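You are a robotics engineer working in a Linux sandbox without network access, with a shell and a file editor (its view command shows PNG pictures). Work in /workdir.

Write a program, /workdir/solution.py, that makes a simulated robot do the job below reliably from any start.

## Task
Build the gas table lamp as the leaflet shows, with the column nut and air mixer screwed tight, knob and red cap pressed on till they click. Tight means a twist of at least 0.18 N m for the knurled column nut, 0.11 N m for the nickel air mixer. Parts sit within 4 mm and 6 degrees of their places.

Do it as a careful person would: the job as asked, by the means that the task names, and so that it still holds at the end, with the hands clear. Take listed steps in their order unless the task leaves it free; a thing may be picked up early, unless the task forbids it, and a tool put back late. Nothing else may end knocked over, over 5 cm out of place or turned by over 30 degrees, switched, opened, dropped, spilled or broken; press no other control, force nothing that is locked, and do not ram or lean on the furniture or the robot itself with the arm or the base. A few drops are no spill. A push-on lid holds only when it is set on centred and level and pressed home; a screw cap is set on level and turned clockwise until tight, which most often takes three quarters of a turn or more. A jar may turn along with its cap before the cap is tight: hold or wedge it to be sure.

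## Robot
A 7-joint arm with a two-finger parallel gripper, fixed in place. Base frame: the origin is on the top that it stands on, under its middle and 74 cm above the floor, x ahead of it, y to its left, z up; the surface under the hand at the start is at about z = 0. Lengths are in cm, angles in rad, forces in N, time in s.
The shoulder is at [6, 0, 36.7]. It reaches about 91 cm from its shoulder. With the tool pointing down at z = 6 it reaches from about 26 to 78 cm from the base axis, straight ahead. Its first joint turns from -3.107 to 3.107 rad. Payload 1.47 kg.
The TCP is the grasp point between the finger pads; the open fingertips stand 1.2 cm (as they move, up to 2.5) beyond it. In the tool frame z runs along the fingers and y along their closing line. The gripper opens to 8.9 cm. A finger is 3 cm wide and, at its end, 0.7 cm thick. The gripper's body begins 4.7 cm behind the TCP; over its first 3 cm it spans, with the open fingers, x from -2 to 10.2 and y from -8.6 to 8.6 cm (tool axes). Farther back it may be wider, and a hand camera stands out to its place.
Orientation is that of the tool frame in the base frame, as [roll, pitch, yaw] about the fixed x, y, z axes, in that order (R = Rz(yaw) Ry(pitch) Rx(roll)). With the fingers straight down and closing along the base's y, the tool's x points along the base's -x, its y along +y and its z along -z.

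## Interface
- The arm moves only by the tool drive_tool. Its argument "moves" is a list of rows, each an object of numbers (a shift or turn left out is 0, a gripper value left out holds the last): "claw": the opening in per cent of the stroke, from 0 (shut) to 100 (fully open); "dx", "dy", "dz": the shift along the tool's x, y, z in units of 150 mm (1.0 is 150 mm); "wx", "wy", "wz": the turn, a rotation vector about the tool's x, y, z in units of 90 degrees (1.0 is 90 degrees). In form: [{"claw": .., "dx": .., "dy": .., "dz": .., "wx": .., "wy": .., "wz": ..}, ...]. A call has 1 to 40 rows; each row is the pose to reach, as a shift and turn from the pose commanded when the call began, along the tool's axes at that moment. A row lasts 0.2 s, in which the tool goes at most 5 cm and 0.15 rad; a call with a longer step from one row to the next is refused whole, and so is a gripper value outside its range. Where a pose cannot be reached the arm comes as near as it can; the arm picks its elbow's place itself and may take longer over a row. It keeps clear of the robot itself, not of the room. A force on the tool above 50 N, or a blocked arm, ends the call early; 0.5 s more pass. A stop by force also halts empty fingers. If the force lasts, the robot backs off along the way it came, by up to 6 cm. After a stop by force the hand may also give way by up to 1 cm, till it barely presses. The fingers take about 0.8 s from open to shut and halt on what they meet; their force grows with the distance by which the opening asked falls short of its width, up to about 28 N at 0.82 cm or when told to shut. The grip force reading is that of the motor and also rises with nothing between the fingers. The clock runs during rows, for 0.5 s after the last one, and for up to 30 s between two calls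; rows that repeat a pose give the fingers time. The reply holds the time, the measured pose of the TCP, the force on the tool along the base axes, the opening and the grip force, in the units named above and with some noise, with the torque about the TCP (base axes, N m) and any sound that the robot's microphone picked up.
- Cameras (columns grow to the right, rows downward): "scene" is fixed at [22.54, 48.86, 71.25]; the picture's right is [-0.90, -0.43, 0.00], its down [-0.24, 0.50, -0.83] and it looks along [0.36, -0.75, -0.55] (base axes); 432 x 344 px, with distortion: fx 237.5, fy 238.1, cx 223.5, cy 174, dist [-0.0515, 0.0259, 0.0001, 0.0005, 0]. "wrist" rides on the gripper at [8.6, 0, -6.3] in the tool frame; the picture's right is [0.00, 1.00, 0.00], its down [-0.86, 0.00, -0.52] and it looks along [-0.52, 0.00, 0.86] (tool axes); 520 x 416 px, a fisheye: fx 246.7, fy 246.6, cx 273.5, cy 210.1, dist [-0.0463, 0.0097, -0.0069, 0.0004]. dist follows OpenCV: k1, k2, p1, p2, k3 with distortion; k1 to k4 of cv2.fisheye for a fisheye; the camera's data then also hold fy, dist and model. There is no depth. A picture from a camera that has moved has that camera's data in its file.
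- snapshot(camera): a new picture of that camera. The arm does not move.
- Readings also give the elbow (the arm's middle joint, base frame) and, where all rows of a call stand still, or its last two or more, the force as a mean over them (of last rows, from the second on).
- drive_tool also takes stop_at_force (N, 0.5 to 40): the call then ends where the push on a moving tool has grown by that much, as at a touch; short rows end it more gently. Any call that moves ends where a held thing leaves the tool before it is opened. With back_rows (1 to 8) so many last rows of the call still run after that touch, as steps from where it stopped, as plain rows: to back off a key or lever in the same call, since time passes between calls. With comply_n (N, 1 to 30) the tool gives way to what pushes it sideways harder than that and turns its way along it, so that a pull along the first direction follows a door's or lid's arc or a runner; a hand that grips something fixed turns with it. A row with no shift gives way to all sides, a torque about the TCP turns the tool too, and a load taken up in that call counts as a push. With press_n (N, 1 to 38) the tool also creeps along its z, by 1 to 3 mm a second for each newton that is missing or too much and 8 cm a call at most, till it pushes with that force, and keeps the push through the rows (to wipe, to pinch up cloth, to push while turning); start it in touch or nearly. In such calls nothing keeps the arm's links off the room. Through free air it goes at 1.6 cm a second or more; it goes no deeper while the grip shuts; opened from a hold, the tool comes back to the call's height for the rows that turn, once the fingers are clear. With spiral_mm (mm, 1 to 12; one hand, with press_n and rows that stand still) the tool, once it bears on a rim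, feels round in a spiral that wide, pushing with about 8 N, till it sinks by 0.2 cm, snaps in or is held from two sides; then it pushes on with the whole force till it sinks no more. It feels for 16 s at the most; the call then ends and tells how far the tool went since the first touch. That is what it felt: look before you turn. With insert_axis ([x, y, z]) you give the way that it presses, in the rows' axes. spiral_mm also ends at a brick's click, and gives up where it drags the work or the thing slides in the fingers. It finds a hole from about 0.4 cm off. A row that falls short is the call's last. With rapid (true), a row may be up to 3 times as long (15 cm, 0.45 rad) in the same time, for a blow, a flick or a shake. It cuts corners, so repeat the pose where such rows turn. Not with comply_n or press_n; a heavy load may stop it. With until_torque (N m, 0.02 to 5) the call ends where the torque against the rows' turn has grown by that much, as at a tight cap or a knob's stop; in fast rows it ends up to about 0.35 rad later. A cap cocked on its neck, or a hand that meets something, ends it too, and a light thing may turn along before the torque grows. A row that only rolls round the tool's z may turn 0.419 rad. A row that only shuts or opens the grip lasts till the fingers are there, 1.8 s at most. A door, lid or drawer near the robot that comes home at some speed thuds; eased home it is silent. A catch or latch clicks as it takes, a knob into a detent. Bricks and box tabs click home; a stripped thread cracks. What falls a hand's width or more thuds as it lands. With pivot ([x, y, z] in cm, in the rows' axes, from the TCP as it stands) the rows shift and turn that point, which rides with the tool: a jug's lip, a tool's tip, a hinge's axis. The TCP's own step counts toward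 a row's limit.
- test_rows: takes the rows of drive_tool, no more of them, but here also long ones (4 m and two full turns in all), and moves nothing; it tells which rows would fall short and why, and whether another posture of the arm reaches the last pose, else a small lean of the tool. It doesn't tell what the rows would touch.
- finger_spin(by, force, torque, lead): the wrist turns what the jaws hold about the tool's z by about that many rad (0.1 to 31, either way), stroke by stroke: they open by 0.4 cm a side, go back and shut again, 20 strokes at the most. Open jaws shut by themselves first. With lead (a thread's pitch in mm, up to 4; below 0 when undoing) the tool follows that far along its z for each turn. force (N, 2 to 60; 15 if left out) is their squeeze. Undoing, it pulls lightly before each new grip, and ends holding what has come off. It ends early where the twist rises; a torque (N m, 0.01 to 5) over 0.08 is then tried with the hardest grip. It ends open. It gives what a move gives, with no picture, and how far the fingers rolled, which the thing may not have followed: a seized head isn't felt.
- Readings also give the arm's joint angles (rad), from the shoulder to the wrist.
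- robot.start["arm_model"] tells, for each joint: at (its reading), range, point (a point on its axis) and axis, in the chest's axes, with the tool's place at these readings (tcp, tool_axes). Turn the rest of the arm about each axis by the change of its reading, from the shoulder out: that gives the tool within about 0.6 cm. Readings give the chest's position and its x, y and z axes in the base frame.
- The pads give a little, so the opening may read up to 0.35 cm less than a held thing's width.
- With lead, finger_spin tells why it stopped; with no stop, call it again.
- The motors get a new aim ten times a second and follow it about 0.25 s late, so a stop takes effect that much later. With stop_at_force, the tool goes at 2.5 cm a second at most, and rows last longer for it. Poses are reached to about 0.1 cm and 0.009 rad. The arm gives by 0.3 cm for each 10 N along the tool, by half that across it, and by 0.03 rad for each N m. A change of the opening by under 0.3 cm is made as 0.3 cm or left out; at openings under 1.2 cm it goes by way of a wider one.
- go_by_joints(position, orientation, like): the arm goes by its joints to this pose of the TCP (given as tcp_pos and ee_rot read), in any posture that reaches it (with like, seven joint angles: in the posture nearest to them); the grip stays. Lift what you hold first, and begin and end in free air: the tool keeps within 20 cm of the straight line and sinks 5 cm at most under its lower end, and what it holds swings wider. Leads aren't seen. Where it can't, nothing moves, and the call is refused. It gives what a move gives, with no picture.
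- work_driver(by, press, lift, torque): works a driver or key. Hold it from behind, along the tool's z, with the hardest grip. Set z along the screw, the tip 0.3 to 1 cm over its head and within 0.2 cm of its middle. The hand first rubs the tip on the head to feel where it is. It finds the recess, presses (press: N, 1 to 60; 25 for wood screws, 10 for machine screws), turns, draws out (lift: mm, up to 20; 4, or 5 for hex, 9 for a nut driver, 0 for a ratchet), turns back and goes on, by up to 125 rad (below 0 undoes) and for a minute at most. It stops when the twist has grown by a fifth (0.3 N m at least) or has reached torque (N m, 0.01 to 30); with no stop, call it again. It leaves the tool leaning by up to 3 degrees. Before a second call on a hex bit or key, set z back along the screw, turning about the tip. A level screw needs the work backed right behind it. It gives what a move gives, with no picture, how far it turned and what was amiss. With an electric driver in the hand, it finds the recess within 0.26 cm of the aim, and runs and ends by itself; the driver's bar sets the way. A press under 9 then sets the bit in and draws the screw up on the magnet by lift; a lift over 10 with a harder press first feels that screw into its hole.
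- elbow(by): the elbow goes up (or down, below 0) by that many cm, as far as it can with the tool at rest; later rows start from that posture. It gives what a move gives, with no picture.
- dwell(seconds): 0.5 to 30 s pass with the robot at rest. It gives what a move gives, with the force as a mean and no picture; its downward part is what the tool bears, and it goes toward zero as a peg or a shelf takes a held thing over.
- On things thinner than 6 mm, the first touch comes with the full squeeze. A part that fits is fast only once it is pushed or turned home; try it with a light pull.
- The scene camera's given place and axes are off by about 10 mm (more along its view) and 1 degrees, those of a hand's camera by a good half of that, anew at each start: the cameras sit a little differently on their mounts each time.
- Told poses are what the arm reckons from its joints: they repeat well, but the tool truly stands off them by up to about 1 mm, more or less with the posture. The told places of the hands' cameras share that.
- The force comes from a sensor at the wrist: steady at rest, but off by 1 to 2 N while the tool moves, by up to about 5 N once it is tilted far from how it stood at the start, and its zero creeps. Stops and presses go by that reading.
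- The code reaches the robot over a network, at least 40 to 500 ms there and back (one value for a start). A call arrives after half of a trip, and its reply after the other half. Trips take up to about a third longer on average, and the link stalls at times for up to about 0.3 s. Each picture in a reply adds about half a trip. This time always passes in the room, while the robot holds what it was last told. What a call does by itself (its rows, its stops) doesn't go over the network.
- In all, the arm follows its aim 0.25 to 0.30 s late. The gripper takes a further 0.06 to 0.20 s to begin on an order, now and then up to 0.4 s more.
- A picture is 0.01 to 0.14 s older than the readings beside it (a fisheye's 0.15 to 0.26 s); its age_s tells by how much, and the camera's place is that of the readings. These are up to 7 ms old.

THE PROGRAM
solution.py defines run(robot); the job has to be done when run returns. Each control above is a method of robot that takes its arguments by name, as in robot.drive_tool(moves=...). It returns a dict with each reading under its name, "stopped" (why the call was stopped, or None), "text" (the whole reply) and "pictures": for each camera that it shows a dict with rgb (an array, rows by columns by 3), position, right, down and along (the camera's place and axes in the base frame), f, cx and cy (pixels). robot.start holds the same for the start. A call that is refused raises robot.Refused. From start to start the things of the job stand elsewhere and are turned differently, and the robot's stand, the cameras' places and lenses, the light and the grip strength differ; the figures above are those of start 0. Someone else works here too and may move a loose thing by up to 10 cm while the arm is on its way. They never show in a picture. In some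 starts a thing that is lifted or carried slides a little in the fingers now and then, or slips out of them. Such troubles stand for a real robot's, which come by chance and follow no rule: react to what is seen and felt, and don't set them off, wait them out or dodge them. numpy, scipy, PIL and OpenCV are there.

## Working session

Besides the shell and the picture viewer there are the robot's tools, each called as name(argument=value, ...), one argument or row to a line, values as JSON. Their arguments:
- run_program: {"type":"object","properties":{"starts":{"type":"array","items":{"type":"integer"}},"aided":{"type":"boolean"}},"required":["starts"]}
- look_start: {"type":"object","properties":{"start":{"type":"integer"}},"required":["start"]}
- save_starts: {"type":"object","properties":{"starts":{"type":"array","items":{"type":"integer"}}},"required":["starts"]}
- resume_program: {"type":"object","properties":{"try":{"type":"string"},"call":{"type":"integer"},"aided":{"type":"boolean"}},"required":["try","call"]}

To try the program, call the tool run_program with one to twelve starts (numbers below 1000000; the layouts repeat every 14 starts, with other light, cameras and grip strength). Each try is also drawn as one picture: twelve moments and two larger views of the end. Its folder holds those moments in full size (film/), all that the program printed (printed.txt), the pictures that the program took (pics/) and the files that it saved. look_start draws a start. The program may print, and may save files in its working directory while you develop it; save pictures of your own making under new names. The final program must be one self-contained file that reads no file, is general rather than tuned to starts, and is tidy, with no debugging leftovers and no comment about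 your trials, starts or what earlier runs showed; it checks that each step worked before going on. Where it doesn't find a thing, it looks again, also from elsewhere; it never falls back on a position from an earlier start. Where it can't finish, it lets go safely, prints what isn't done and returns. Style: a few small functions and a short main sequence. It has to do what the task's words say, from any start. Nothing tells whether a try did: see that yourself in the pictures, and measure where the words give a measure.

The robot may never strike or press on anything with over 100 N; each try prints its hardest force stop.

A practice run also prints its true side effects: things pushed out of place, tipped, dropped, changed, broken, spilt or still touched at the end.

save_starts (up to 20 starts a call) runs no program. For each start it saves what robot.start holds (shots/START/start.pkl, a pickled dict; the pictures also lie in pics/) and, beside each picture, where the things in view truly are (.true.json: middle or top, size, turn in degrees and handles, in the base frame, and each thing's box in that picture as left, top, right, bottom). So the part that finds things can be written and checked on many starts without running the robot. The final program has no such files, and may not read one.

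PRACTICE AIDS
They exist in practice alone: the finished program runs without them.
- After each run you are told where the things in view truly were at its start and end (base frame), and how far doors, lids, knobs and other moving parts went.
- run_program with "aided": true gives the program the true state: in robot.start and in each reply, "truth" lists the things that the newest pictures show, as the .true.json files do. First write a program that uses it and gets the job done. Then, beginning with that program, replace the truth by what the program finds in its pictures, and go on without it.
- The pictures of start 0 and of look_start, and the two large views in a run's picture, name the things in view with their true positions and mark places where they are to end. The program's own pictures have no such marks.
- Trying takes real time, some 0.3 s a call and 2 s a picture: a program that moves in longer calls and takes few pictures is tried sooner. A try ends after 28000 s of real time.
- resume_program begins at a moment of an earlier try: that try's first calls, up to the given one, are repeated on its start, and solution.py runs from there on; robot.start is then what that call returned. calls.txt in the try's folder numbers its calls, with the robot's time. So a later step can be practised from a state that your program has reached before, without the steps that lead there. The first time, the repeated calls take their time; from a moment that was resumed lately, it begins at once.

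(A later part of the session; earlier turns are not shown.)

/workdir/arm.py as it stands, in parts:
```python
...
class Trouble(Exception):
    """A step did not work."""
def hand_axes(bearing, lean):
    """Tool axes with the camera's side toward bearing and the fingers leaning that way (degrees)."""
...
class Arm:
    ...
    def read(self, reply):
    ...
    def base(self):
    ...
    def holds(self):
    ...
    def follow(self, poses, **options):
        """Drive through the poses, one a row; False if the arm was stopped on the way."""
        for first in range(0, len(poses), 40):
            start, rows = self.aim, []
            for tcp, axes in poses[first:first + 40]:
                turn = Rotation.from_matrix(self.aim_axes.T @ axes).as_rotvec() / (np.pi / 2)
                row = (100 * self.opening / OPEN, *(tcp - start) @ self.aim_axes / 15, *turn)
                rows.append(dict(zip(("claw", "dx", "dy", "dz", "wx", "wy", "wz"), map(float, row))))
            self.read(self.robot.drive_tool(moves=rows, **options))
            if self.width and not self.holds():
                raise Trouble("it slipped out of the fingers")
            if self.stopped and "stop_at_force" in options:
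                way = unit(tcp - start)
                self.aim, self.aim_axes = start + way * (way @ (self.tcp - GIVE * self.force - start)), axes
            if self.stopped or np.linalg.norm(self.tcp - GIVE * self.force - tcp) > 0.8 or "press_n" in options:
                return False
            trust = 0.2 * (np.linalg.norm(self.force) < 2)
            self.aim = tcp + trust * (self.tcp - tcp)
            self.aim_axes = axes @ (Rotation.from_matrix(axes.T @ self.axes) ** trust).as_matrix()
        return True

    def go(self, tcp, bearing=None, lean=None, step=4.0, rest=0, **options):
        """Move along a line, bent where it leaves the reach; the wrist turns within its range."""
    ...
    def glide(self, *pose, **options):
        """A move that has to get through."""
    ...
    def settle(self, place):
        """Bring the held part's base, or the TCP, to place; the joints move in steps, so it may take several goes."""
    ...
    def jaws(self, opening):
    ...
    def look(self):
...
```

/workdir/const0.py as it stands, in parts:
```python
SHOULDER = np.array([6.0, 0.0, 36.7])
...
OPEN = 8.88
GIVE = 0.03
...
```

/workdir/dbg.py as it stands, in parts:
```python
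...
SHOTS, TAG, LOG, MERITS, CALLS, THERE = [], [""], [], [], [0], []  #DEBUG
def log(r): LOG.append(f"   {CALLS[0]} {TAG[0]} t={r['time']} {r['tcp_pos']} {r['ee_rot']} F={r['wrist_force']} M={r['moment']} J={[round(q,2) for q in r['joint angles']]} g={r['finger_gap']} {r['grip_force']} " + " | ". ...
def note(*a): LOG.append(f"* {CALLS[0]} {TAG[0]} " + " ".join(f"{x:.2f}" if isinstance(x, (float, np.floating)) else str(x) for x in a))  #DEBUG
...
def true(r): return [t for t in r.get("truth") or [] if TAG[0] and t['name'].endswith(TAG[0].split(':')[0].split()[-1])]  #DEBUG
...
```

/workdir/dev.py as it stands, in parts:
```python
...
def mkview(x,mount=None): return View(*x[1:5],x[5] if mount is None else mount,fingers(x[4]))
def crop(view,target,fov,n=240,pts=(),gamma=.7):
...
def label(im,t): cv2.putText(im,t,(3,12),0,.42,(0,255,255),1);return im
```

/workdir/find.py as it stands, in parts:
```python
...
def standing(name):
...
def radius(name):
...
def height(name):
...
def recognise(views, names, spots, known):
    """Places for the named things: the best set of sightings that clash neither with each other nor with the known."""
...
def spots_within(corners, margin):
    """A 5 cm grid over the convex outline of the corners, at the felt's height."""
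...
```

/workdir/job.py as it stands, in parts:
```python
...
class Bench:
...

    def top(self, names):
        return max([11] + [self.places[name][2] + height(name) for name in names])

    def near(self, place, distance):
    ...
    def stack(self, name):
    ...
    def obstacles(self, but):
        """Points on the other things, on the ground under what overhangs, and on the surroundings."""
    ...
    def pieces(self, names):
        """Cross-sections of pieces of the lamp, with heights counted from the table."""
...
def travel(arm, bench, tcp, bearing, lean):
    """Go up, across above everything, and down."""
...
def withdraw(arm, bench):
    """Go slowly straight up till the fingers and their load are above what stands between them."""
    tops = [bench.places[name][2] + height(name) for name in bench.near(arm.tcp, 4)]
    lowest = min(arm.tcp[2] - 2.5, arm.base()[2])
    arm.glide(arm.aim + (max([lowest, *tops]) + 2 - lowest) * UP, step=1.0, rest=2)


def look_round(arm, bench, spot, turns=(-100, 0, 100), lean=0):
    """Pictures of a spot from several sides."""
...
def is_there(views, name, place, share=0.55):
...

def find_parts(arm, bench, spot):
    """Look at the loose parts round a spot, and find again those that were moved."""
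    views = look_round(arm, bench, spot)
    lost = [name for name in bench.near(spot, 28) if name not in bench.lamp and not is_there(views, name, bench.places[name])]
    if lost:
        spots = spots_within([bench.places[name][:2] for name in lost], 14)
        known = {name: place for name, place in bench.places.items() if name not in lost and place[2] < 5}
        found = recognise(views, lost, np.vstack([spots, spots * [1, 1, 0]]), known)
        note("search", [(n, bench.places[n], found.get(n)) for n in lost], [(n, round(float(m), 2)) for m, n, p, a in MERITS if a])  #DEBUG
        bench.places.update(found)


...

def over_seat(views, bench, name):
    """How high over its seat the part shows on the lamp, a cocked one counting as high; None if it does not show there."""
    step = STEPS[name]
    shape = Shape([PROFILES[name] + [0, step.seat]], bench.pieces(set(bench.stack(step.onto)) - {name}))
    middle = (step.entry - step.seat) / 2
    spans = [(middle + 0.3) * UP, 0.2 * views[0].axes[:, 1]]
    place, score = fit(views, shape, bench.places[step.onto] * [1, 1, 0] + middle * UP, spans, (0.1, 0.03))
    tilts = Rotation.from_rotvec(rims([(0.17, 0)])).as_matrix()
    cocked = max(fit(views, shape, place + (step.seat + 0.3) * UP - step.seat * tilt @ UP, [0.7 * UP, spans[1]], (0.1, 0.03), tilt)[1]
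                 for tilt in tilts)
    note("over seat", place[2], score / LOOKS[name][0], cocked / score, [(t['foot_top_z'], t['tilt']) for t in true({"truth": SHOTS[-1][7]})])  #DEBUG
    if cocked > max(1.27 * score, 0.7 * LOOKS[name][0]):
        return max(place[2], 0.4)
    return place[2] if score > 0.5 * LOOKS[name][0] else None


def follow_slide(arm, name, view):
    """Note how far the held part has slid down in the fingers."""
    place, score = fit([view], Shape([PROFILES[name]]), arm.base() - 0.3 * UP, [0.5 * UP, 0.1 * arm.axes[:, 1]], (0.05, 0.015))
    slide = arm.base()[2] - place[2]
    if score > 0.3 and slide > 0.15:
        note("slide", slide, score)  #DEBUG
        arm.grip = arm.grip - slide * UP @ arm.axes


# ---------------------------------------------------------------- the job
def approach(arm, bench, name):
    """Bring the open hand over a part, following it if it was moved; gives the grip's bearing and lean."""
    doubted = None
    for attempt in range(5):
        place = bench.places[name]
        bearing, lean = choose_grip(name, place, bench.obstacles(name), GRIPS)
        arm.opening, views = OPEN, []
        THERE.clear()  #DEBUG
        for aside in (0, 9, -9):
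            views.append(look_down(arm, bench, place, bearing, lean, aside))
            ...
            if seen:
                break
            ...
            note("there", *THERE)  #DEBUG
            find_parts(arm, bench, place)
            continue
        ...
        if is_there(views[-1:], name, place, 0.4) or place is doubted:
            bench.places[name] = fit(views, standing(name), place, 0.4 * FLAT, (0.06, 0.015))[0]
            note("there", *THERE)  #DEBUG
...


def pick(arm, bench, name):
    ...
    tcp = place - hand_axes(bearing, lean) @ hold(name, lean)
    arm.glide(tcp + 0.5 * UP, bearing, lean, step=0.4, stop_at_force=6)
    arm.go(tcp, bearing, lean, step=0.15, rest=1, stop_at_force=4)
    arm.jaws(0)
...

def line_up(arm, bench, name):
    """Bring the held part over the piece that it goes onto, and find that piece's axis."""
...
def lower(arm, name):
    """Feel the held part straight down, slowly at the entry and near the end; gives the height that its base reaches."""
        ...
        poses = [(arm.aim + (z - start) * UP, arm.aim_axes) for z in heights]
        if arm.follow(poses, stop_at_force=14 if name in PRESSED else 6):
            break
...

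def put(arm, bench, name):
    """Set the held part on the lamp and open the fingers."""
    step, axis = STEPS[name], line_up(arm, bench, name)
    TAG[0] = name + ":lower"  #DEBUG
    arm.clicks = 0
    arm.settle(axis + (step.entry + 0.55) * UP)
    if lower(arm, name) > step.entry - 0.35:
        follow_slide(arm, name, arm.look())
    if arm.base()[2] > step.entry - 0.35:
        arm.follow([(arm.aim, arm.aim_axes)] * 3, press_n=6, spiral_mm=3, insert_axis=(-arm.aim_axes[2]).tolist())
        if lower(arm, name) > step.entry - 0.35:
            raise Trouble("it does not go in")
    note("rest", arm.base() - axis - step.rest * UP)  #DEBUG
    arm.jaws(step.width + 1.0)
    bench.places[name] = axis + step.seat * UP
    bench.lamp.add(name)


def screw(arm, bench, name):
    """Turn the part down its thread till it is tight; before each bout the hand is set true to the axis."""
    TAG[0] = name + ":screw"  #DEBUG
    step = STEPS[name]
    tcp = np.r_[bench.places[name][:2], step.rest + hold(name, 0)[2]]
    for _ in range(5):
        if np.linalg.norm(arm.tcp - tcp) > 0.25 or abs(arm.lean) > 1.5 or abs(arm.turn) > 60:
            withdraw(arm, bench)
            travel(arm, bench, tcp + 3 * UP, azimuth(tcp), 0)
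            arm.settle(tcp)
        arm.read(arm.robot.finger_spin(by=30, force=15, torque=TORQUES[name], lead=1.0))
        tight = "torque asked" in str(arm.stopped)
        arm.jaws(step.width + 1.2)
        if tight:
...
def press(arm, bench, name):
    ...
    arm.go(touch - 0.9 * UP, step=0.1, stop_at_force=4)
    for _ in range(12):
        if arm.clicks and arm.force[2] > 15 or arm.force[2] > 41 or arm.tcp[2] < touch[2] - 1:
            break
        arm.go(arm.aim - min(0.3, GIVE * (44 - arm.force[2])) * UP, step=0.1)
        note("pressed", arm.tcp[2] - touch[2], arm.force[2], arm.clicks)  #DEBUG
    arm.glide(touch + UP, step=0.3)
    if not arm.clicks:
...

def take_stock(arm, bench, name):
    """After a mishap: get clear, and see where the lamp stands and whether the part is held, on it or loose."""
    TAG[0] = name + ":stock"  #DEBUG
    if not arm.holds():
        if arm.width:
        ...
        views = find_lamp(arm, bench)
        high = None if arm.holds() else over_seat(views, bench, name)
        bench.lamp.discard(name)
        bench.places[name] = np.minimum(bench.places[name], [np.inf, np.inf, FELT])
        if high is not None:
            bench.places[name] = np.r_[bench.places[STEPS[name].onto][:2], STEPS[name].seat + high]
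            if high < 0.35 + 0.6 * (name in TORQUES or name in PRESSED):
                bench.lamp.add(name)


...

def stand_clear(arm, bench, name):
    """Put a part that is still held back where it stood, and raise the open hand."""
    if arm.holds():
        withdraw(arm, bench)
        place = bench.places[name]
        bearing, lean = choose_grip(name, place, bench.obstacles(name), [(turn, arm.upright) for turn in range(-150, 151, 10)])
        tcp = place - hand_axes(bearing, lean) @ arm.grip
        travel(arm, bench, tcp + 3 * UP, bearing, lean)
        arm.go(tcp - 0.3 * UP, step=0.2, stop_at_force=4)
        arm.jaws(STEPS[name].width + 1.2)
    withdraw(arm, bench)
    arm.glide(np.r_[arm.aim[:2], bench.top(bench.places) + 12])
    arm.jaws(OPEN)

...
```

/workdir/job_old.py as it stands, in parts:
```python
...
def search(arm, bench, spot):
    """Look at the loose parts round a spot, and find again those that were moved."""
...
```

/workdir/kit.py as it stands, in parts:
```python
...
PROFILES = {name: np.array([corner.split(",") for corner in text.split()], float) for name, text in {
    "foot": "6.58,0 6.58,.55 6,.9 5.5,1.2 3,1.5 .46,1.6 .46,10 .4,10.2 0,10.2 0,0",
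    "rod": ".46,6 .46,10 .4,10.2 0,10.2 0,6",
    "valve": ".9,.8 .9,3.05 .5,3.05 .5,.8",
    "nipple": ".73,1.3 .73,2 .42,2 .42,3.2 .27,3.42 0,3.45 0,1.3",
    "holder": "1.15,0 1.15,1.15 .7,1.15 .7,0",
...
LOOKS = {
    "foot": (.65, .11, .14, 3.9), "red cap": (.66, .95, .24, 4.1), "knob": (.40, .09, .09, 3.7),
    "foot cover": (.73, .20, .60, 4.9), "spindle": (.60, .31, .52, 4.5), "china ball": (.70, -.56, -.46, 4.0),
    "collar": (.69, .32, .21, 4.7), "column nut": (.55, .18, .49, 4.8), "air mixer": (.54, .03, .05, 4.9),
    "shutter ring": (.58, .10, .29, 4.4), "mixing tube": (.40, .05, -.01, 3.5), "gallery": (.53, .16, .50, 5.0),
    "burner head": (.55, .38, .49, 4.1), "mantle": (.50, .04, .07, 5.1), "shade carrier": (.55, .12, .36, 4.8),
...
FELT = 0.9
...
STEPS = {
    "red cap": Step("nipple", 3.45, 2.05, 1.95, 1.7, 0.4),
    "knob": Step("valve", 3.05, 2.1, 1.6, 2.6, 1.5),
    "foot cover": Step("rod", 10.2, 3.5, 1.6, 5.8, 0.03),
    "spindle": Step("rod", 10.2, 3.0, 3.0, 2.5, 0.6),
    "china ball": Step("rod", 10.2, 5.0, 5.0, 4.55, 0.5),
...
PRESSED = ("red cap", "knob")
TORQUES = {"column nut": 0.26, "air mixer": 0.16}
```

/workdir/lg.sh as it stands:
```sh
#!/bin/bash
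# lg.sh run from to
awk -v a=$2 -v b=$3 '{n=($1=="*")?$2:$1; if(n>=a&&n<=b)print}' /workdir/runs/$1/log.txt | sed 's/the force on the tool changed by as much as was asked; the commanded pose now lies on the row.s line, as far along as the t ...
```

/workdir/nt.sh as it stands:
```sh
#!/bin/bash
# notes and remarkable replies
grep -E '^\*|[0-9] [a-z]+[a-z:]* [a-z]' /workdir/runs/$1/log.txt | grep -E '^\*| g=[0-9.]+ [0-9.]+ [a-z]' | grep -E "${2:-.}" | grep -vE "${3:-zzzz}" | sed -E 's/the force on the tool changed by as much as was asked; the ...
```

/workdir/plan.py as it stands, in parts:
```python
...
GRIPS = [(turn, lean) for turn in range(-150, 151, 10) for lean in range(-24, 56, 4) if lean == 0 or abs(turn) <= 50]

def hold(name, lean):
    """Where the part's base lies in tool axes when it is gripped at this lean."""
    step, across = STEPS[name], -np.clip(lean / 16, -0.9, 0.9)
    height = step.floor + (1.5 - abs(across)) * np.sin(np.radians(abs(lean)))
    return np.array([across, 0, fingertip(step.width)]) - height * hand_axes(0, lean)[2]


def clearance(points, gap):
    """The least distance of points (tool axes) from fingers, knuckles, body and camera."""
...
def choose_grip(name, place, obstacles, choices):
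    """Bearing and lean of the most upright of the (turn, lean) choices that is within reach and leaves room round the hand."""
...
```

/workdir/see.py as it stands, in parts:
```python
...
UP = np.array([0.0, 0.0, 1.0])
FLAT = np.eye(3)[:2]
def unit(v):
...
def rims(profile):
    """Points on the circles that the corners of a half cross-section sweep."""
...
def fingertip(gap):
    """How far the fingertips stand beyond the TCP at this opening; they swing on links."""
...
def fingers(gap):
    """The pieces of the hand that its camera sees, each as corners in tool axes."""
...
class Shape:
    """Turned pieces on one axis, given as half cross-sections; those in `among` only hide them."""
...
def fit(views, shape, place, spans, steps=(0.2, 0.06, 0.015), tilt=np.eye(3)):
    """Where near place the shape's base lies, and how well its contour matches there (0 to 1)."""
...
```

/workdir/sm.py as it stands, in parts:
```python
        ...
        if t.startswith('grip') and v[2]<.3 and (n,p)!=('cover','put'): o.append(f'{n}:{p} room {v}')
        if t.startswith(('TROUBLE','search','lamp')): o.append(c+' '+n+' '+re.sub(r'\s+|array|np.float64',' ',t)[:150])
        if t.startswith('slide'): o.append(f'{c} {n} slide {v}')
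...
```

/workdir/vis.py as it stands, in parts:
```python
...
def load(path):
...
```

```bash
cd /workdir && for r in 019_start22 019_start24 019_start25 019_start32; do echo $r; grep -E "red cap:(lower|gripped)|red cap:pick gap" runs/$r/log.txt | sed -E 's/red cap://; s/ M=.* g=/ g=/; s/t=[0-9.]+ //; s/the force on the tool changed.*/FSTOP/; s/, / /g; s/ +/ /g' | cut -c1-150; done; cat > t6.py <<'E'
exec(open('dev.py').read())
S=pickle.load(open('runs/019_start22/shots.pkl','rb'))
ims=[]
for x in S:
    if x[0] in('red cap:gripped',):
        v=mkview(x); ims.append(label(crop(v,v.tcp+v.axes@x[6]+UP,6,300),x[0]))
    if x[0] in('red cap:stock','red cap:check'):
        v=mkview(x); ims.append(label(crop(v,np.array([35.2,-32.4,3.5]),6,300),x[0]))
ims+=[ims[0]*0]*(10-len(ims))
cv2.imwrite('v/a.png',np.vstack([np.hstack(ims[:5]),np.hstack(ims[5:10])]))
E
python3 t6.py
```

```text
019_start22
* 34 pick gap 1.27 grip [-1.01 0.02 3.04]
 36 gripped [28.38 -73.96 8.09] [-3.14 -0.277 -1.103] F=[0.5 0.4 -0.1] g=1.27 27.6 
 43 lower [35.31 -32.5 7.21] [3.14 -0.279 -1.011] F=[0.7 0.2 -0.3] g=1.64 28.6 
 44 lower [35.37 -32.62 6.29] [3.14 -0.279 -1.011] F=[0.7 0.3 -0.3] g=1.67 28.1 stopped in row 13: FSTOP
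* 44 lower down [ 35.3 -32.51 3.09] [ 0.7 0.3 -0.3]
 45 lower [35.39 -32.66 6.31] [3.138 -0.278 -1.011] F=[-0.1 1.2 0.4] g=1.67 27.9 
 46 lower [35.41 -32.72 6.26] [3.14 -0.279 -1.011] F=[0.9 0.5 -0.5] g=1.67 27.9 stopped in row 4: FSTOP
* 46 lower down [ 35.34 -32.61 3.06] [ 0.9 0.5 -0.5]
 47 lower [35.41 -32.71 6.28] [3.14 -0.279 -1.011] F=[0.7 0.5 -0.4] g=1.67 28.0 
* 47 lower rest [ 0.12 -0.19 1.03]
 48 lower [35.48 -32.76 6.28] [3.14 -0.279 -1.011] F=[0.6 0.5 -0.3] g=2.67 0.1 
* 89 pick gap 1.67 grip [ 0. -0.07 3.27]
 91 gripped [35.18 -32.43 8.11] [-3.14 0.002 1.082] F=[0.2 0.3 -0.1] g=1.67 27.7 
 98 lower [35.16 -32.35 7.27] [-3.138 -0.005 -1.192] F=[0.2 0.3 0.2] g=1.67 28.0 
 99 lower [35.21 -32.43 7.27] [-3.138 -0.005 -1.192] F=[0.2 0.3 0.2] g=1.67 28.0 
 100 lower [35.2 -32.43 4.91] [-3.138 -0.005 -1.192] F=[0.0 0.2 0.3] g=1.67 28.4 
* 100 lower rest [ 0.02 -0.01 -0.41]
 101 lower [35.21 -32.44 4.93] [-3.138 -0.005 -1.192] F=[0.1 0.2 0.1] g=2.73 0.0 
019_start24
* 34 pick gap 1.35 grip [-1.04 -0.02 3.05]
 36 gripped [27.17 -74.07 8.03] [-3.14 -0.279 -1.124] F=[-0.2 0.4 -0.2] g=1.35 28.1 
 43 lower [30.21 -32.72 7.24] [3.142 -0.276 -0.759] F=[-0.3 0.2 0.1] g=1.65 27.5 
 44 lower [30.21 -32.73 6.21] [3.142 -0.276 -0.759] F=[-0.2 0.2 0.2] g=1.68 27.4 stopped in row 14: FSTOP
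* 44 lower OFF [-0.06 0.05 -0.08] 4 [30.0 -32.6 4.0]
* 44 lower down [ 30.09 -32.62 2.99] [-0.2 0.2 0.2]
 45 lower [30.21 -32.72 6.21] [3.142 -0.276 -0.759] F=[-0.3 0.1 0.2] g=1.68 28.0 
* 45 lower OFF [-0.05 0.06 -0.08] 4 [30.0 -32.6 4.0]
 46 lower [30.21 -32.71 5.25] [3.14 -0.278 -0.759] F=[-2.7 3.2 10.2] g=1.68 28.2 
* 46 lower OFF [-0.03 0.06 -0.13] 4 [30.0 -32.6 3.1]
* 46 lower rest [-0.01 -0.02 -0.02]
 47 lower [30.2 -32.71 5.27] [3.142 -0.276 -0.759] F=[-0.4 0.3 0.3] g=2.67 0.1 
019_start25
* 34 pick gap 1.27 grip [-1.02 0.03 3. ]
 36 gripped [27.33 -74.47 8.13] [3.14 -0.347 -1.294] F=[-0.1 -0.1 0.2] g=1.27 28.5 
 44 lower [30.28 -31.7 7.14] [-3.138 -0.347 -0.744] F=[0.2 0.0 0.1] g=1.64 28.0 
 45 lower [30.26 -31.77 7.13] [-3.138 -0.347 -0.744] F=[0.1 0.1 0.1] g=1.67 27.5 
 46 lower [30.29 -31.77 5.23] [-3.138 -0.347 -0.744] F=[-0.8 0.7 2.0] g=1.67 27.8 stopped in row 20: FSTOP
* 46 lower down [ 30.34 -31.8 2.06] [-0.8 0.7 2. ]
 47 lower [30.29 -31.78 5.23] [-3.138 -0.347 -0.744] F=[-0.3 0.1 0.6] g=1.67 27.5 
* 47 lower rest [-0.01 -0.01 0.01]
 48 lower [30.29 -31.77 5.22] [-3.138 -0.347 -0.744] F=[-0.3 0.1 -0.1] g=2.67 0.1 
019_start32
* 32 pick gap 1.36 grip [ 0.02 -0.02 2.86]
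 34 gripped [27.59 -67.52 7.71] [3.14 0.0 -0.559] F=[0.0 -0.3 0.0] g=1.36 28.1 
 41 lower [33.11 -26.92 6.91] [3.14 0.004 -0.78] F=[0.0 -0.2 0.0] g=1.64 27.7 
 42 lower [33.03 -26.84 6.89] [3.14 0.004 -0.78] F=[0.0 -0.2 0.3] g=1.68 27.4 
 43 lower [33.09 -26.94 4.93] [3.14 0.0 -0.782] F=[-2.2 1.5 13.0] g=1.68 27.3 
* 43 lower rest [ 0.05 -0.09 0.02]
 44 lower [33.07 -26.91 4.94] [3.14 0.001 -0.782] F=[0.0 -0.4 0.2] g=2.67 0.1 
```

View /workdir/v/a.png

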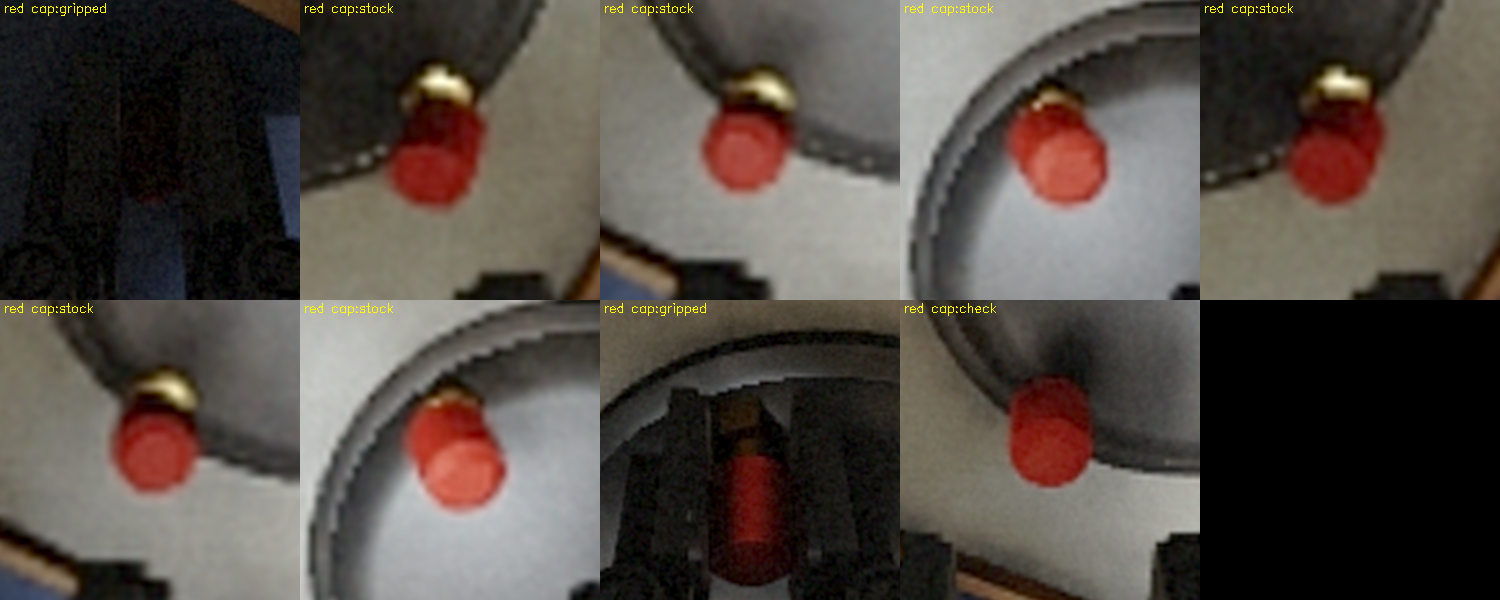

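```bash
cd /workdir && grep -h "chimney:lower" runs/019_start29/log.txt | grep -v '^\*' | grep -v "changed by as much" | sed -E 's/ t=.* g=/ g=/' | awk 'NF>5' | cut -c1-250 | head -4; grep -h "first touch" runs/019_start24/log.txt runs/018_start19/log.txt| sed -E 's/ t=.* g=/ g=/' | cut -c1-250; cat > t3.py <<'E'
exec(open('dev.py').read())
res={};wide=[]
for d in sorted(glob.glob('runs/01[89]*')):
    S=pickle.load(open(d+'/shots.pkl','rb'))
    for name in STEPS:
        xs=[x for x in S if x[0]==name+':put']
        if len(xs)<2: continue
        x=xs[1]
        v=mkview(x); base=v.tcp+v.axes@x[6]; sh=Shape([PROFILES[name]])
        half=min(2.4,height(name)-STEPS[name].floor)/2
        p0,s0=fit([v],sh,base,[0.15*UP,0.1*v.axes[:,1]],(0.05,))
        p,s=max((fit([v],sh,base-dz*UP,[0.15*UP,0.1*v.axes[:,1]],(0.05,)) for dz in np.arange(0,2*half,0.3)),key=lambda f:f[1])
        t=[t for t in x[7] or [] if t['name'].endswith(name.split()[-1])]
        tz=(t[0]['centre'][2]-height(name)/2-base[2]) if t else np.nan
        res.setdefault(name,[]).append((s0,p[2]-base[2],s,tz))
        g=[i for i,x in enumerate(S) if x[0]==name+':gripped']
        for i in g:
            vs=[mkview(x) for x in S[i-2:i]]; pl=S[i][2]+S[i][3]@S[i][6]
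            a=fit(vs,standing(name),pl,0.4*FLAT,(0.06,0.015)); b=fit(vs,standing(name),pl+[.3,-.3,0],1.2*FLAT,(0.1,0.03,0.015))
            if np.linalg.norm(a[0]-b[0])>.06: wide.append((d[5:],name,np.round(b[0]-a[0],2)[:2].tolist(),round(float(a[1]),2),round(float(b[1]),2)))
for n,r in res.items(): print(n[-7:].ljust(8),'s0 %.2f-%.2f'%(min(a[0] for a in r),max(a[0] for a in r)),'  '.join('[%.2f: %.2f %.2f true %.2f]'%a for a in r if a[1]<-.16 or a[3]<-.15).replace('0.','.'))
print(wide)
E
python3 t3.py
```

```text
   456 chimney:lower g=4.44 27.5 the tool went since the first touch: [0.25, 0.0, -0.04]
   478 chimney:lower g=4.44 28.2 the tool went since the first touch: [0.29, 0.04, -0.04]
   500 chimney:lower g=4.44 27.4 the tool went since the first touch: [0.26, 0.02, -0.04]
   524 chimney:lower g=4.44 27.1 the tool went since the first touch: [0.08, -0.17, -0.04]
   302 mixing tube:lower g=1.35 27.2 the tool went since the first touch: [0.03, 0.1, -0.84] | stopped in row 3: it sank and bears again, or is held from two sides; the commanded pose is now the measured one
   245 column nut:lower g=2.57 27.6 the tool went since the first touch: [-0.05, 0.04, -0.43] | stopped in row 3: it sank and bears again, or is held from two sides; the commanded pose is now the measured one
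   334 mixing tube:lower g=1.35 27.8 the tool went since the first touch: [-0.03, 0.1, -0.81] | stopped in row 3: it sank and bears again, or is held from two sides; the commanded pose is now the measured one
red cap  s0 0.11-0.24 [.19: -.20 .19 true .11]
knob     s0 0.16-0.39 
t cover  s0 0.43-0.56 
spindle  s0 0.36-0.50 
na ball  s0 0.54-0.71 
collar   s0 0.37-0.45 
umn nut  s0 0.39-0.52 
r mixer  s0 0.41-0.56 
er ring  s0 0.35-0.44 [.40: -.35 .40 true -.22]  [.37: -.20 .41 true -.30]
ng tube  s0 0.15-0.33 [.19: -1.70 .24 true .08]  [.21: -1.75 .27 true -.00]  [.27: -.90 .28 true .07]  [.19: -2.25 .20 true .00]  [.24: -2.15 .29 true .04]  [.31: -.25 .31 true .07]
gallery  s0 0.20-0.48 [.20: -.45 .42 true -.29]
er head  s0 0.33-0.50 
mantle   s0 0.27-0.52 [.44: -.20 .45 true .02]  [.27: -.40 .32 true .08]  [.41: -.20 .41 true .05]  [.35: -.20 .37 true .00]
carrier  s0 0.42-0.55 
chimney  s0 0.04-0.39 [.04: -1.65 .28 true -1.71]
shade    s0 0.36-0.46 
e crown  s0 0.36-0.47 
ke cowl  s0 0.53-0.60 
[('018_start12', 'mixing tube', [0.04, 0.09], 0.24, 0.25)]
```

```bash
cd /workdir && cat > catch.py <<'E'
import re,glob,sys
exec(open('/workdir/see.py').read());exec(open('/workdir/kit.py').read())
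o={};n={}
for d in sorted(glob.glob('runs/%s*'%sys.argv[1])):
    try: L=open(d+'/log.txt').read().split('\n')
    except: continue
    cur={}
    for l in L:
        m=re.match(r'\* \d+ ([a-z ]*):[a-z]+ (down|mate|gap|grip) (.*)',l)
        if not m: continue
        v=[float(x) for x in re.findall(r'-?\d+\.?\d*',m[3])]; c=cur.setdefault(m[1],{'down':[]})
        if m[2]=='down': c['down'].append(v[2])
        else: c.setdefault(m[2],v)
    for k,c in cur.items():
        n[k]=n.get(k,0)+1
        h=[z for z in c['down'] if z>STEPS[k].rest+.2]
        if h: o.setdefault(k,[]).append('%s/%s lean%d x%.1f %s'%(d[6:8],d[14:],c['grip'][1],c['gap'][1],h[:3]))
for k in o: print(k,n[k],'|',' ; '.join(o[k]))
E
python3 catch.py '01[3-9]'
```

```text
Traceback (most recent call last):
  File "/workdir/catch.py", line 17, in <module>
    if h: o.setdefault(k,[]).append('%s/%s lean%d x%.1f %s'%(d[6:8],d[14:],c['grip'][1],c['gap'][1],h[:3]))
                                                                           ~^^^^^^^^
KeyError: 'grip'
```

```bash
cd /workdir && sed -i "s/if h: o/if h and 'gap' in c and 'grip' in c: o/" catch.py && python3 catch.py '01[3-9]'; ./lg.sh 019_start24 297 304 190 | cut -d' ' -f2,4- | sed 's/J=.*g=/g=/';  ./nt.sh 019_start29 'spindle:(lower|put)'
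```

```text
column nut 22 | 18/12 lean0 x-0.0 [9.92] ; 18/19 lean0 x-0.5 [9.96, 9.95] ; 18/3 lean0 x-0.0 [9.96]
china ball 22 | 18/13 lean0 x-0.0 [9.96] ; 19/33 lean0 x-0.0 [8.88]
shade carrier 20 | 18/16 lean-12 x0.4 [15.39, 15.39]
shutter ring 22 | 18/19 lean0 x-0.1 [11.24, 11.24] ; 18/3 lean0 x-0.0 [11.26, 11.26]
mixing tube 21 | 18/19 lean36 x-2.6 [13.16, 13.16] ; 18/3 lean32 x-2.3 [13.15, 13.16] ; 18/7 lean36 x-2.6 [13.13] ; 19/24 lean36 x-2.7 [13.21, 13.21] ; 19/31 lean32 x-2.5 [13.08] ; 19/32 lean12 x-1.4 [13.1] ; 19/33 lean36 x-2.8 [13.19, 13.15]
gallery 21 | 18/19 lean0 x0.0 [15.04, 15.04]
spindle 22 | 18/3 lean0 x-0.0 [7.37, 7.32] ; 19/29 lean0 x-0.0 [7.34, 7.29]
red cap 26 | 18/7 lean16 x-0.5 [2.37, 2.32, 2.3] ; 19/22 lean16 x-1.0 [3.09, 3.06] ; 19/24 lean16 x-1.0 [2.99]
chimney 20 | 19/29 lean4 x-0.8 [16.79, 16.79, 16.73]
297 tube:lower t=773.2 [29.68 -37.94 18.74] [-3.14 -0.623 0.222] F=[-0.9 0.3 -0.5] M=[0.04 -0.08 0.0] g=1.35 27.6 stopped in row 11: FSTOP
297 tube:lower down [ 30.36 -37.78 13.21] [-0.9 0.3 -0.5]
298 tube:lower t=774.1 [29.69 -37.95 18.75] [-3.14 -0.623 0.222] F=[-0.9 0.1 -0.4] M=[0.06 -0.07 0.02] g=1.35 27.7 
299 tube:lower t=775.7 [29.64 -37.97 18.74] [-3.14 -0.623 0.222] F=[-0.9 0.3 -0.1] M=[0.02 -0.1 -0.02] g=1.35 27.9 stopped in row 4: FSTOP
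299 tube:lower down [ 30.32 -37.81 13.21] [-0.9 0.3 -0.1]
300 tube:lower t=776.6 [29.64 -37.97 18.75] [-3.138 -0.626 0.222] F=[0.2 1.4 0.5] M=[0.08 -0.18 -0.01] g=1.35 28.7 
302 tube:lower t=780.4 [29.64 -37.88 17.94] [3.133 -0.621 0.227] F=[-1.0 0.0 0.2] M=[0.01 -0.17 -0.02] g=1.35 27.2 the tool went since the fi
303 tube:lower t=782.0 [29.63 -37.88 17.94] [3.133 -0.62 0.227] F=[-1.1 0.2 0.3] M=[0.01 -0.12 -0.02] g=1.35 27.8 stopped in row 4: FSTOP
303 tube:lower down [ 30.3 -37.77 12.4 ] [-1.1 0.2 0.3]
304 tube:lower t=782.9 [29.64 -37.89 17.94] [3.133 -0.62 0.227] F=[-1.1 0.2 0.2] M=[0.0 -0.11 -0.03] g=1.35 28.1 
304 tube:lower rest [-0.06 -0. 0. ]
* 136 spindle:put grip 0.00 0 room 0.59
* 141 spindle:put whole [33.64 -38.12 0. ] 0.57 [0.61 0.55]
* 141 spindle:put mate [33.64 -38.12 -0. ]
* 143 spindle:lower down [33.64 -38.14 7.34] [-0.8 0.4 0.1]
* 145 spindle:lower down [33.63 -38.12 7.29] [-0.8 0. -0.7]
* 146 spindle:lower rest [0. -0.02 4.32]
```

```bash
cd /workdir && mkdir -p old/019 && cp see.py arm.py kit.py calib.py find.py plan.py job.py old/019/ && cat > ed.py <<'E'
def sub(f,a,b):
    s=open(f).read(); assert s.count(a)==1,(f,a,s.count(a)); open(f,'w').write(s.replace(a,b))
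def func(f,name,new):
    import re
    s=open(f).read(); m=re.search(r'^def %s\(.*?(?=^\n\n|\Z)'%name,s,re.S|re.M); assert m,name
    open(f,'w').write(s[:m.start()]+new.lstrip('\n')+s[m.end():])
E
python3 - <<'E'
from ed import *
sub('arm.py','''            if self.stopped or np.linalg.norm(self.tcp - GIVE * self.force - tcp) > 0.8 or "press_n" in options:
''','''            if self.stopped or "press_n" in options or np.linalg.norm(self.tcp - tcp) > 0.8 + 2.5 * GIVE * np.linalg.norm(self.force):
''')
func('plan.py','hold','''
def hold(name, lean):
    """Where the part's base lies in tool axes when it is gripped at this lean; a flat part goes near the pads' low corner."""
    step = STEPS[name]
    across = -np.clip(lean / (18 if height(name) - step.floor < 1.4 else 45), -0.9, 0.9)
    tips = step.floor + (1.5 - abs(across)) * np.sin(np.radians(abs(lean)))
    return np.array([across, 0, fingertip(step.width)]) - tips * hand_axes(0, lean)[2]
''')
func('job.py','find_parts','''
def find_parts(arm, bench, spot, missed):
    """Look at the loose parts round a spot, and find again the missed ones and those that were moved."""
    views = look_round(arm, bench, spot)
    loose = [name for name in bench.near(spot, 28) if name not in bench.lamp]
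    lost = [name for name in loose if name in missed or not is_there(views, name, bench.places[name])]
    if lost:
        spots = spots_within([bench.places[name][:2] for name in lost], 14)
        known = {name: place for name, place in bench.places.items() if name not in lost and place[2] < 5}
        found = recognise(views, lost, np.vstack([spots, spots * [1, 1, 0]]), known)
        note("search", [(n, bench.places[n], found.get(n)) for n in lost], [(n, round(float(m), 2)) for m, n, p, a in MERITS if a])  #DEBUG
        bench.places.update(found)
''')
func('job.py','over_seat','''
def over_seat(views, bench, name):
    """How high over its seat the part shows on the lamp, a cocked one counting as high; None if it does not show there."""
    step, sideways = STEPS[name], 0.2 * views[0].axes[:, 1]
    shape = Shape([PROFILES[name] + [0, step.seat]], bench.pieces(set(bench.stack(step.onto)) - {name}))
    middle = (step.entry - step.seat) / 2 * UP
    place, score = fit(views, shape, bench.places[step.onto] * [1, 1, 0] + middle, [middle + 0.3 * UP, sideways], (0.1, 0.03))
    note("over seat", place[2], score / LOOKS[name][0], 0, [(t['foot_top_z'], t['tilt']) for t in true({"truth": SHOTS[-1][7]})])  #DEBUG
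    if radius(name) > 2 or place[2] > 0.25:
        for tilt in Rotation.from_rotvec(rims([(0.17, 0)])).as_matrix():
            swing = step.seat * (UP - tilt @ UP)
            tilted, better = fit(views, shape, place + swing + 0.3 * UP, [0.7 * UP, sideways], (0.1, 0.03), tilt)
            if better > max(1.27 * score, 0.6 * LOOKS[name][0]):
                note("cocked", tilted[2] - swing[2], better / score)  #DEBUG
                return max(tilted[2] - swing[2], 0.4)
    return place[2] if score > 0.5 * LOOKS[name][0] else None
''')
func('job.py','follow_slide','''
def follow_slide(arm, name, view):
    """Note how far the held part has slid down in the fingers."""
    shape, sideways, half = Shape([PROFILES[name]]), 0.1 * arm.axes[:, 1], min(2.4, height(name) - STEPS[name].floor) / 2
    place, score = fit([view], shape, arm.base() - half * UP, [half * UP, sideways], (0.05, 0.015))
    if score > fit([view], shape, arm.base(), [0.15 * UP, sideways], (0.05, 0.015))[1] + 0.1:
        note("slide", arm.base()[2] - place[2], score)  #DEBUG
        arm.grip = (place - arm.tcp) @ arm.axes * [1, 0, 1]
''')
sub('job.py','find_parts(arm, bench, place)','find_parts(arm, bench, place, [] if seen else [name])')
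sub('job.py','fit(views, standing(name), place, 0.4 * FLAT, (0.06, 0.015))[0]','fit(views, standing(name), place, FLAT, (0.1, 0.03, 0.015))[0]')
sub('job.py','stop_at_force=14 if name in PRESSED else 6','stop_at_force=6')
func('job.py','put','''
def put(arm, bench, name):
    """Set the held part on the lamp and open the fingers."""
    step, axis = STEPS[name], line_up(arm, bench, name)
    entered = max(step.rest + 0.3, step.entry - 1)
    TAG[0] = name + ":lower"  #DEBUG
    arm.clicks = 0
    arm.settle(axis + (step.entry + 0.55) * UP)
    if lower(arm, name) > entered:
        follow_slide(arm, name, arm.look())
    if arm.base()[2] > entered:
        arm.follow([(arm.aim, arm.aim_axes)] * 3, press_n=6, spiral_mm=3, insert_axis=(-arm.aim_axes[2]).tolist())
        felt_in = "held from two sides" in str(arm.stopped)
        if lower(arm, name) > entered and not (felt_in or arm.clicks):
            raise Trouble("it does not go in")
    note("rest", arm.base() - axis - step.rest * UP)  #DEBUG
    arm.jaws(step.width + 1.0)
    bench.places[name] = axis + step.seat * UP
    bench.lamp.add(name)


def put_back(arm, bench, name):
    """Stand the held part where it was taken from."""
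    place, choices = bench.places[name], [(turn, arm.upright) for turn, lean in GRIPS if lean == arm.upright]
    bearing, lean = choose_grip(name, place, bench.obstacles(name), choices)
    tcp = place - hand_axes(bearing, lean) @ arm.grip
    travel(arm, bench, tcp + (bench.top(bench.stack(name), place[2]) + 4 - place[2]) * UP, bearing, lean)
    arm.go(tcp - 0.3 * UP, step=0.15, stop_at_force=4)
    arm.jaws(STEPS[name].width + 1.2)
    withdraw(arm, bench)
''')
sub('job.py','''    def top(self, names):
        return max([11] + [''','''    def top(self, names, least=11):
        return max([least] + [''')
sub('job.py','''    tops = [bench.places[name][2] + height(name) for name in bench.near(arm.tcp, 4)]
''','')
sub('job.py','(max([lowest, *tops]) + 2 - lowest)','(bench.top(bench.near(arm.tcp, 4), lowest) + 2 - lowest)')
sub('job.py','''    for _ in range(12):
        if arm.clicks and arm.force[2] > 15 or arm.force[2] > 41 or arm.tcp[2] < touch[2] - 1:
            break
        arm.go(arm.aim - min(0.3, GIVE * (44 - arm.force[2])) * UP, step=0.1)
        note("pressed", arm.tcp[2] - touch[2], arm.force[2], arm.clicks)  #DEBUG
''','''    way = -UP - 0.4 * unit((touch - SHOULDER) * [1, 1, 0])  # the arm yields outward as well as upward
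    for _ in range(14):
        if arm.clicks and arm.force[2] > 15 or arm.force[2] > 41 or arm.tcp[2] < touch[2] - 1:
            break
        centring = 0.6 * (touch - arm.tcp + GIVE * arm.force) * [1, 1, 0]
        arm.go(arm.aim + centring + min(0.3, GIVE * (45 - arm.force[2])) * way, step=0.1)
        note("pressed", arm.tcp[2] - touch[2], arm.force[2], arm.clicks, (arm.tcp - touch)[:2], arm.force[:2])  #DEBUG
''')
sub('job.py','''        high = None if arm.holds() else over_seat(views, bench, name)
        bench.lamp.discard(name)
        bench.places[name] = np.minimum(bench.places[name], [np.inf, np.inf, FELT])
        if high is not None:
            bench.places[name] = np.r_[bench.places[STEPS[name].onto][:2], STEPS[name].seat + high]
            if high < 0.35 + 0.6 * (name in TORQUES or name in PRESSED):
                bench.lamp.add(name)
''','''        if arm.holds():
            return
        high = over_seat(views, bench, name)
        bench.lamp.discard(name)
        if high is None:
            bench.places[name] = np.minimum(bench.places[name], [np.inf, np.inf, FELT])
        else:
            bench.places[name] = np.r_[bench.places[STEPS[name].onto][:2], STEPS[name].seat + high]
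            if high < 0.35 + 0.6 * (name in TORQUES or arm.clicks > 0):
                bench.lamp.add(name)
''')
sub('job.py','''                take_stock(arm, bench, name)
''','''                take_stock(arm, bench, name)
            if attempt in (2, 4) and arm.holds():
                put_back(arm, bench, name)
''')
func('job.py','stand_clear','''
def stand_clear(arm, bench, name):
    """Put back a part that is still held, and raise the open hand."""
    withdraw(arm, bench)
    if arm.holds():
        put_back(arm, bench, name)
    arm.glide(np.r_[arm.aim[:2], bench.top(bench.places) + 12])
    arm.jaws(OPEN)
''')
s=open('sm.py').read().replace("'search','lamp')","'search','lamp','cocked')"); open('sm.py','w').write(s)
E
./mk.sh '' 'foot cover'
```

```text
(no output)
```

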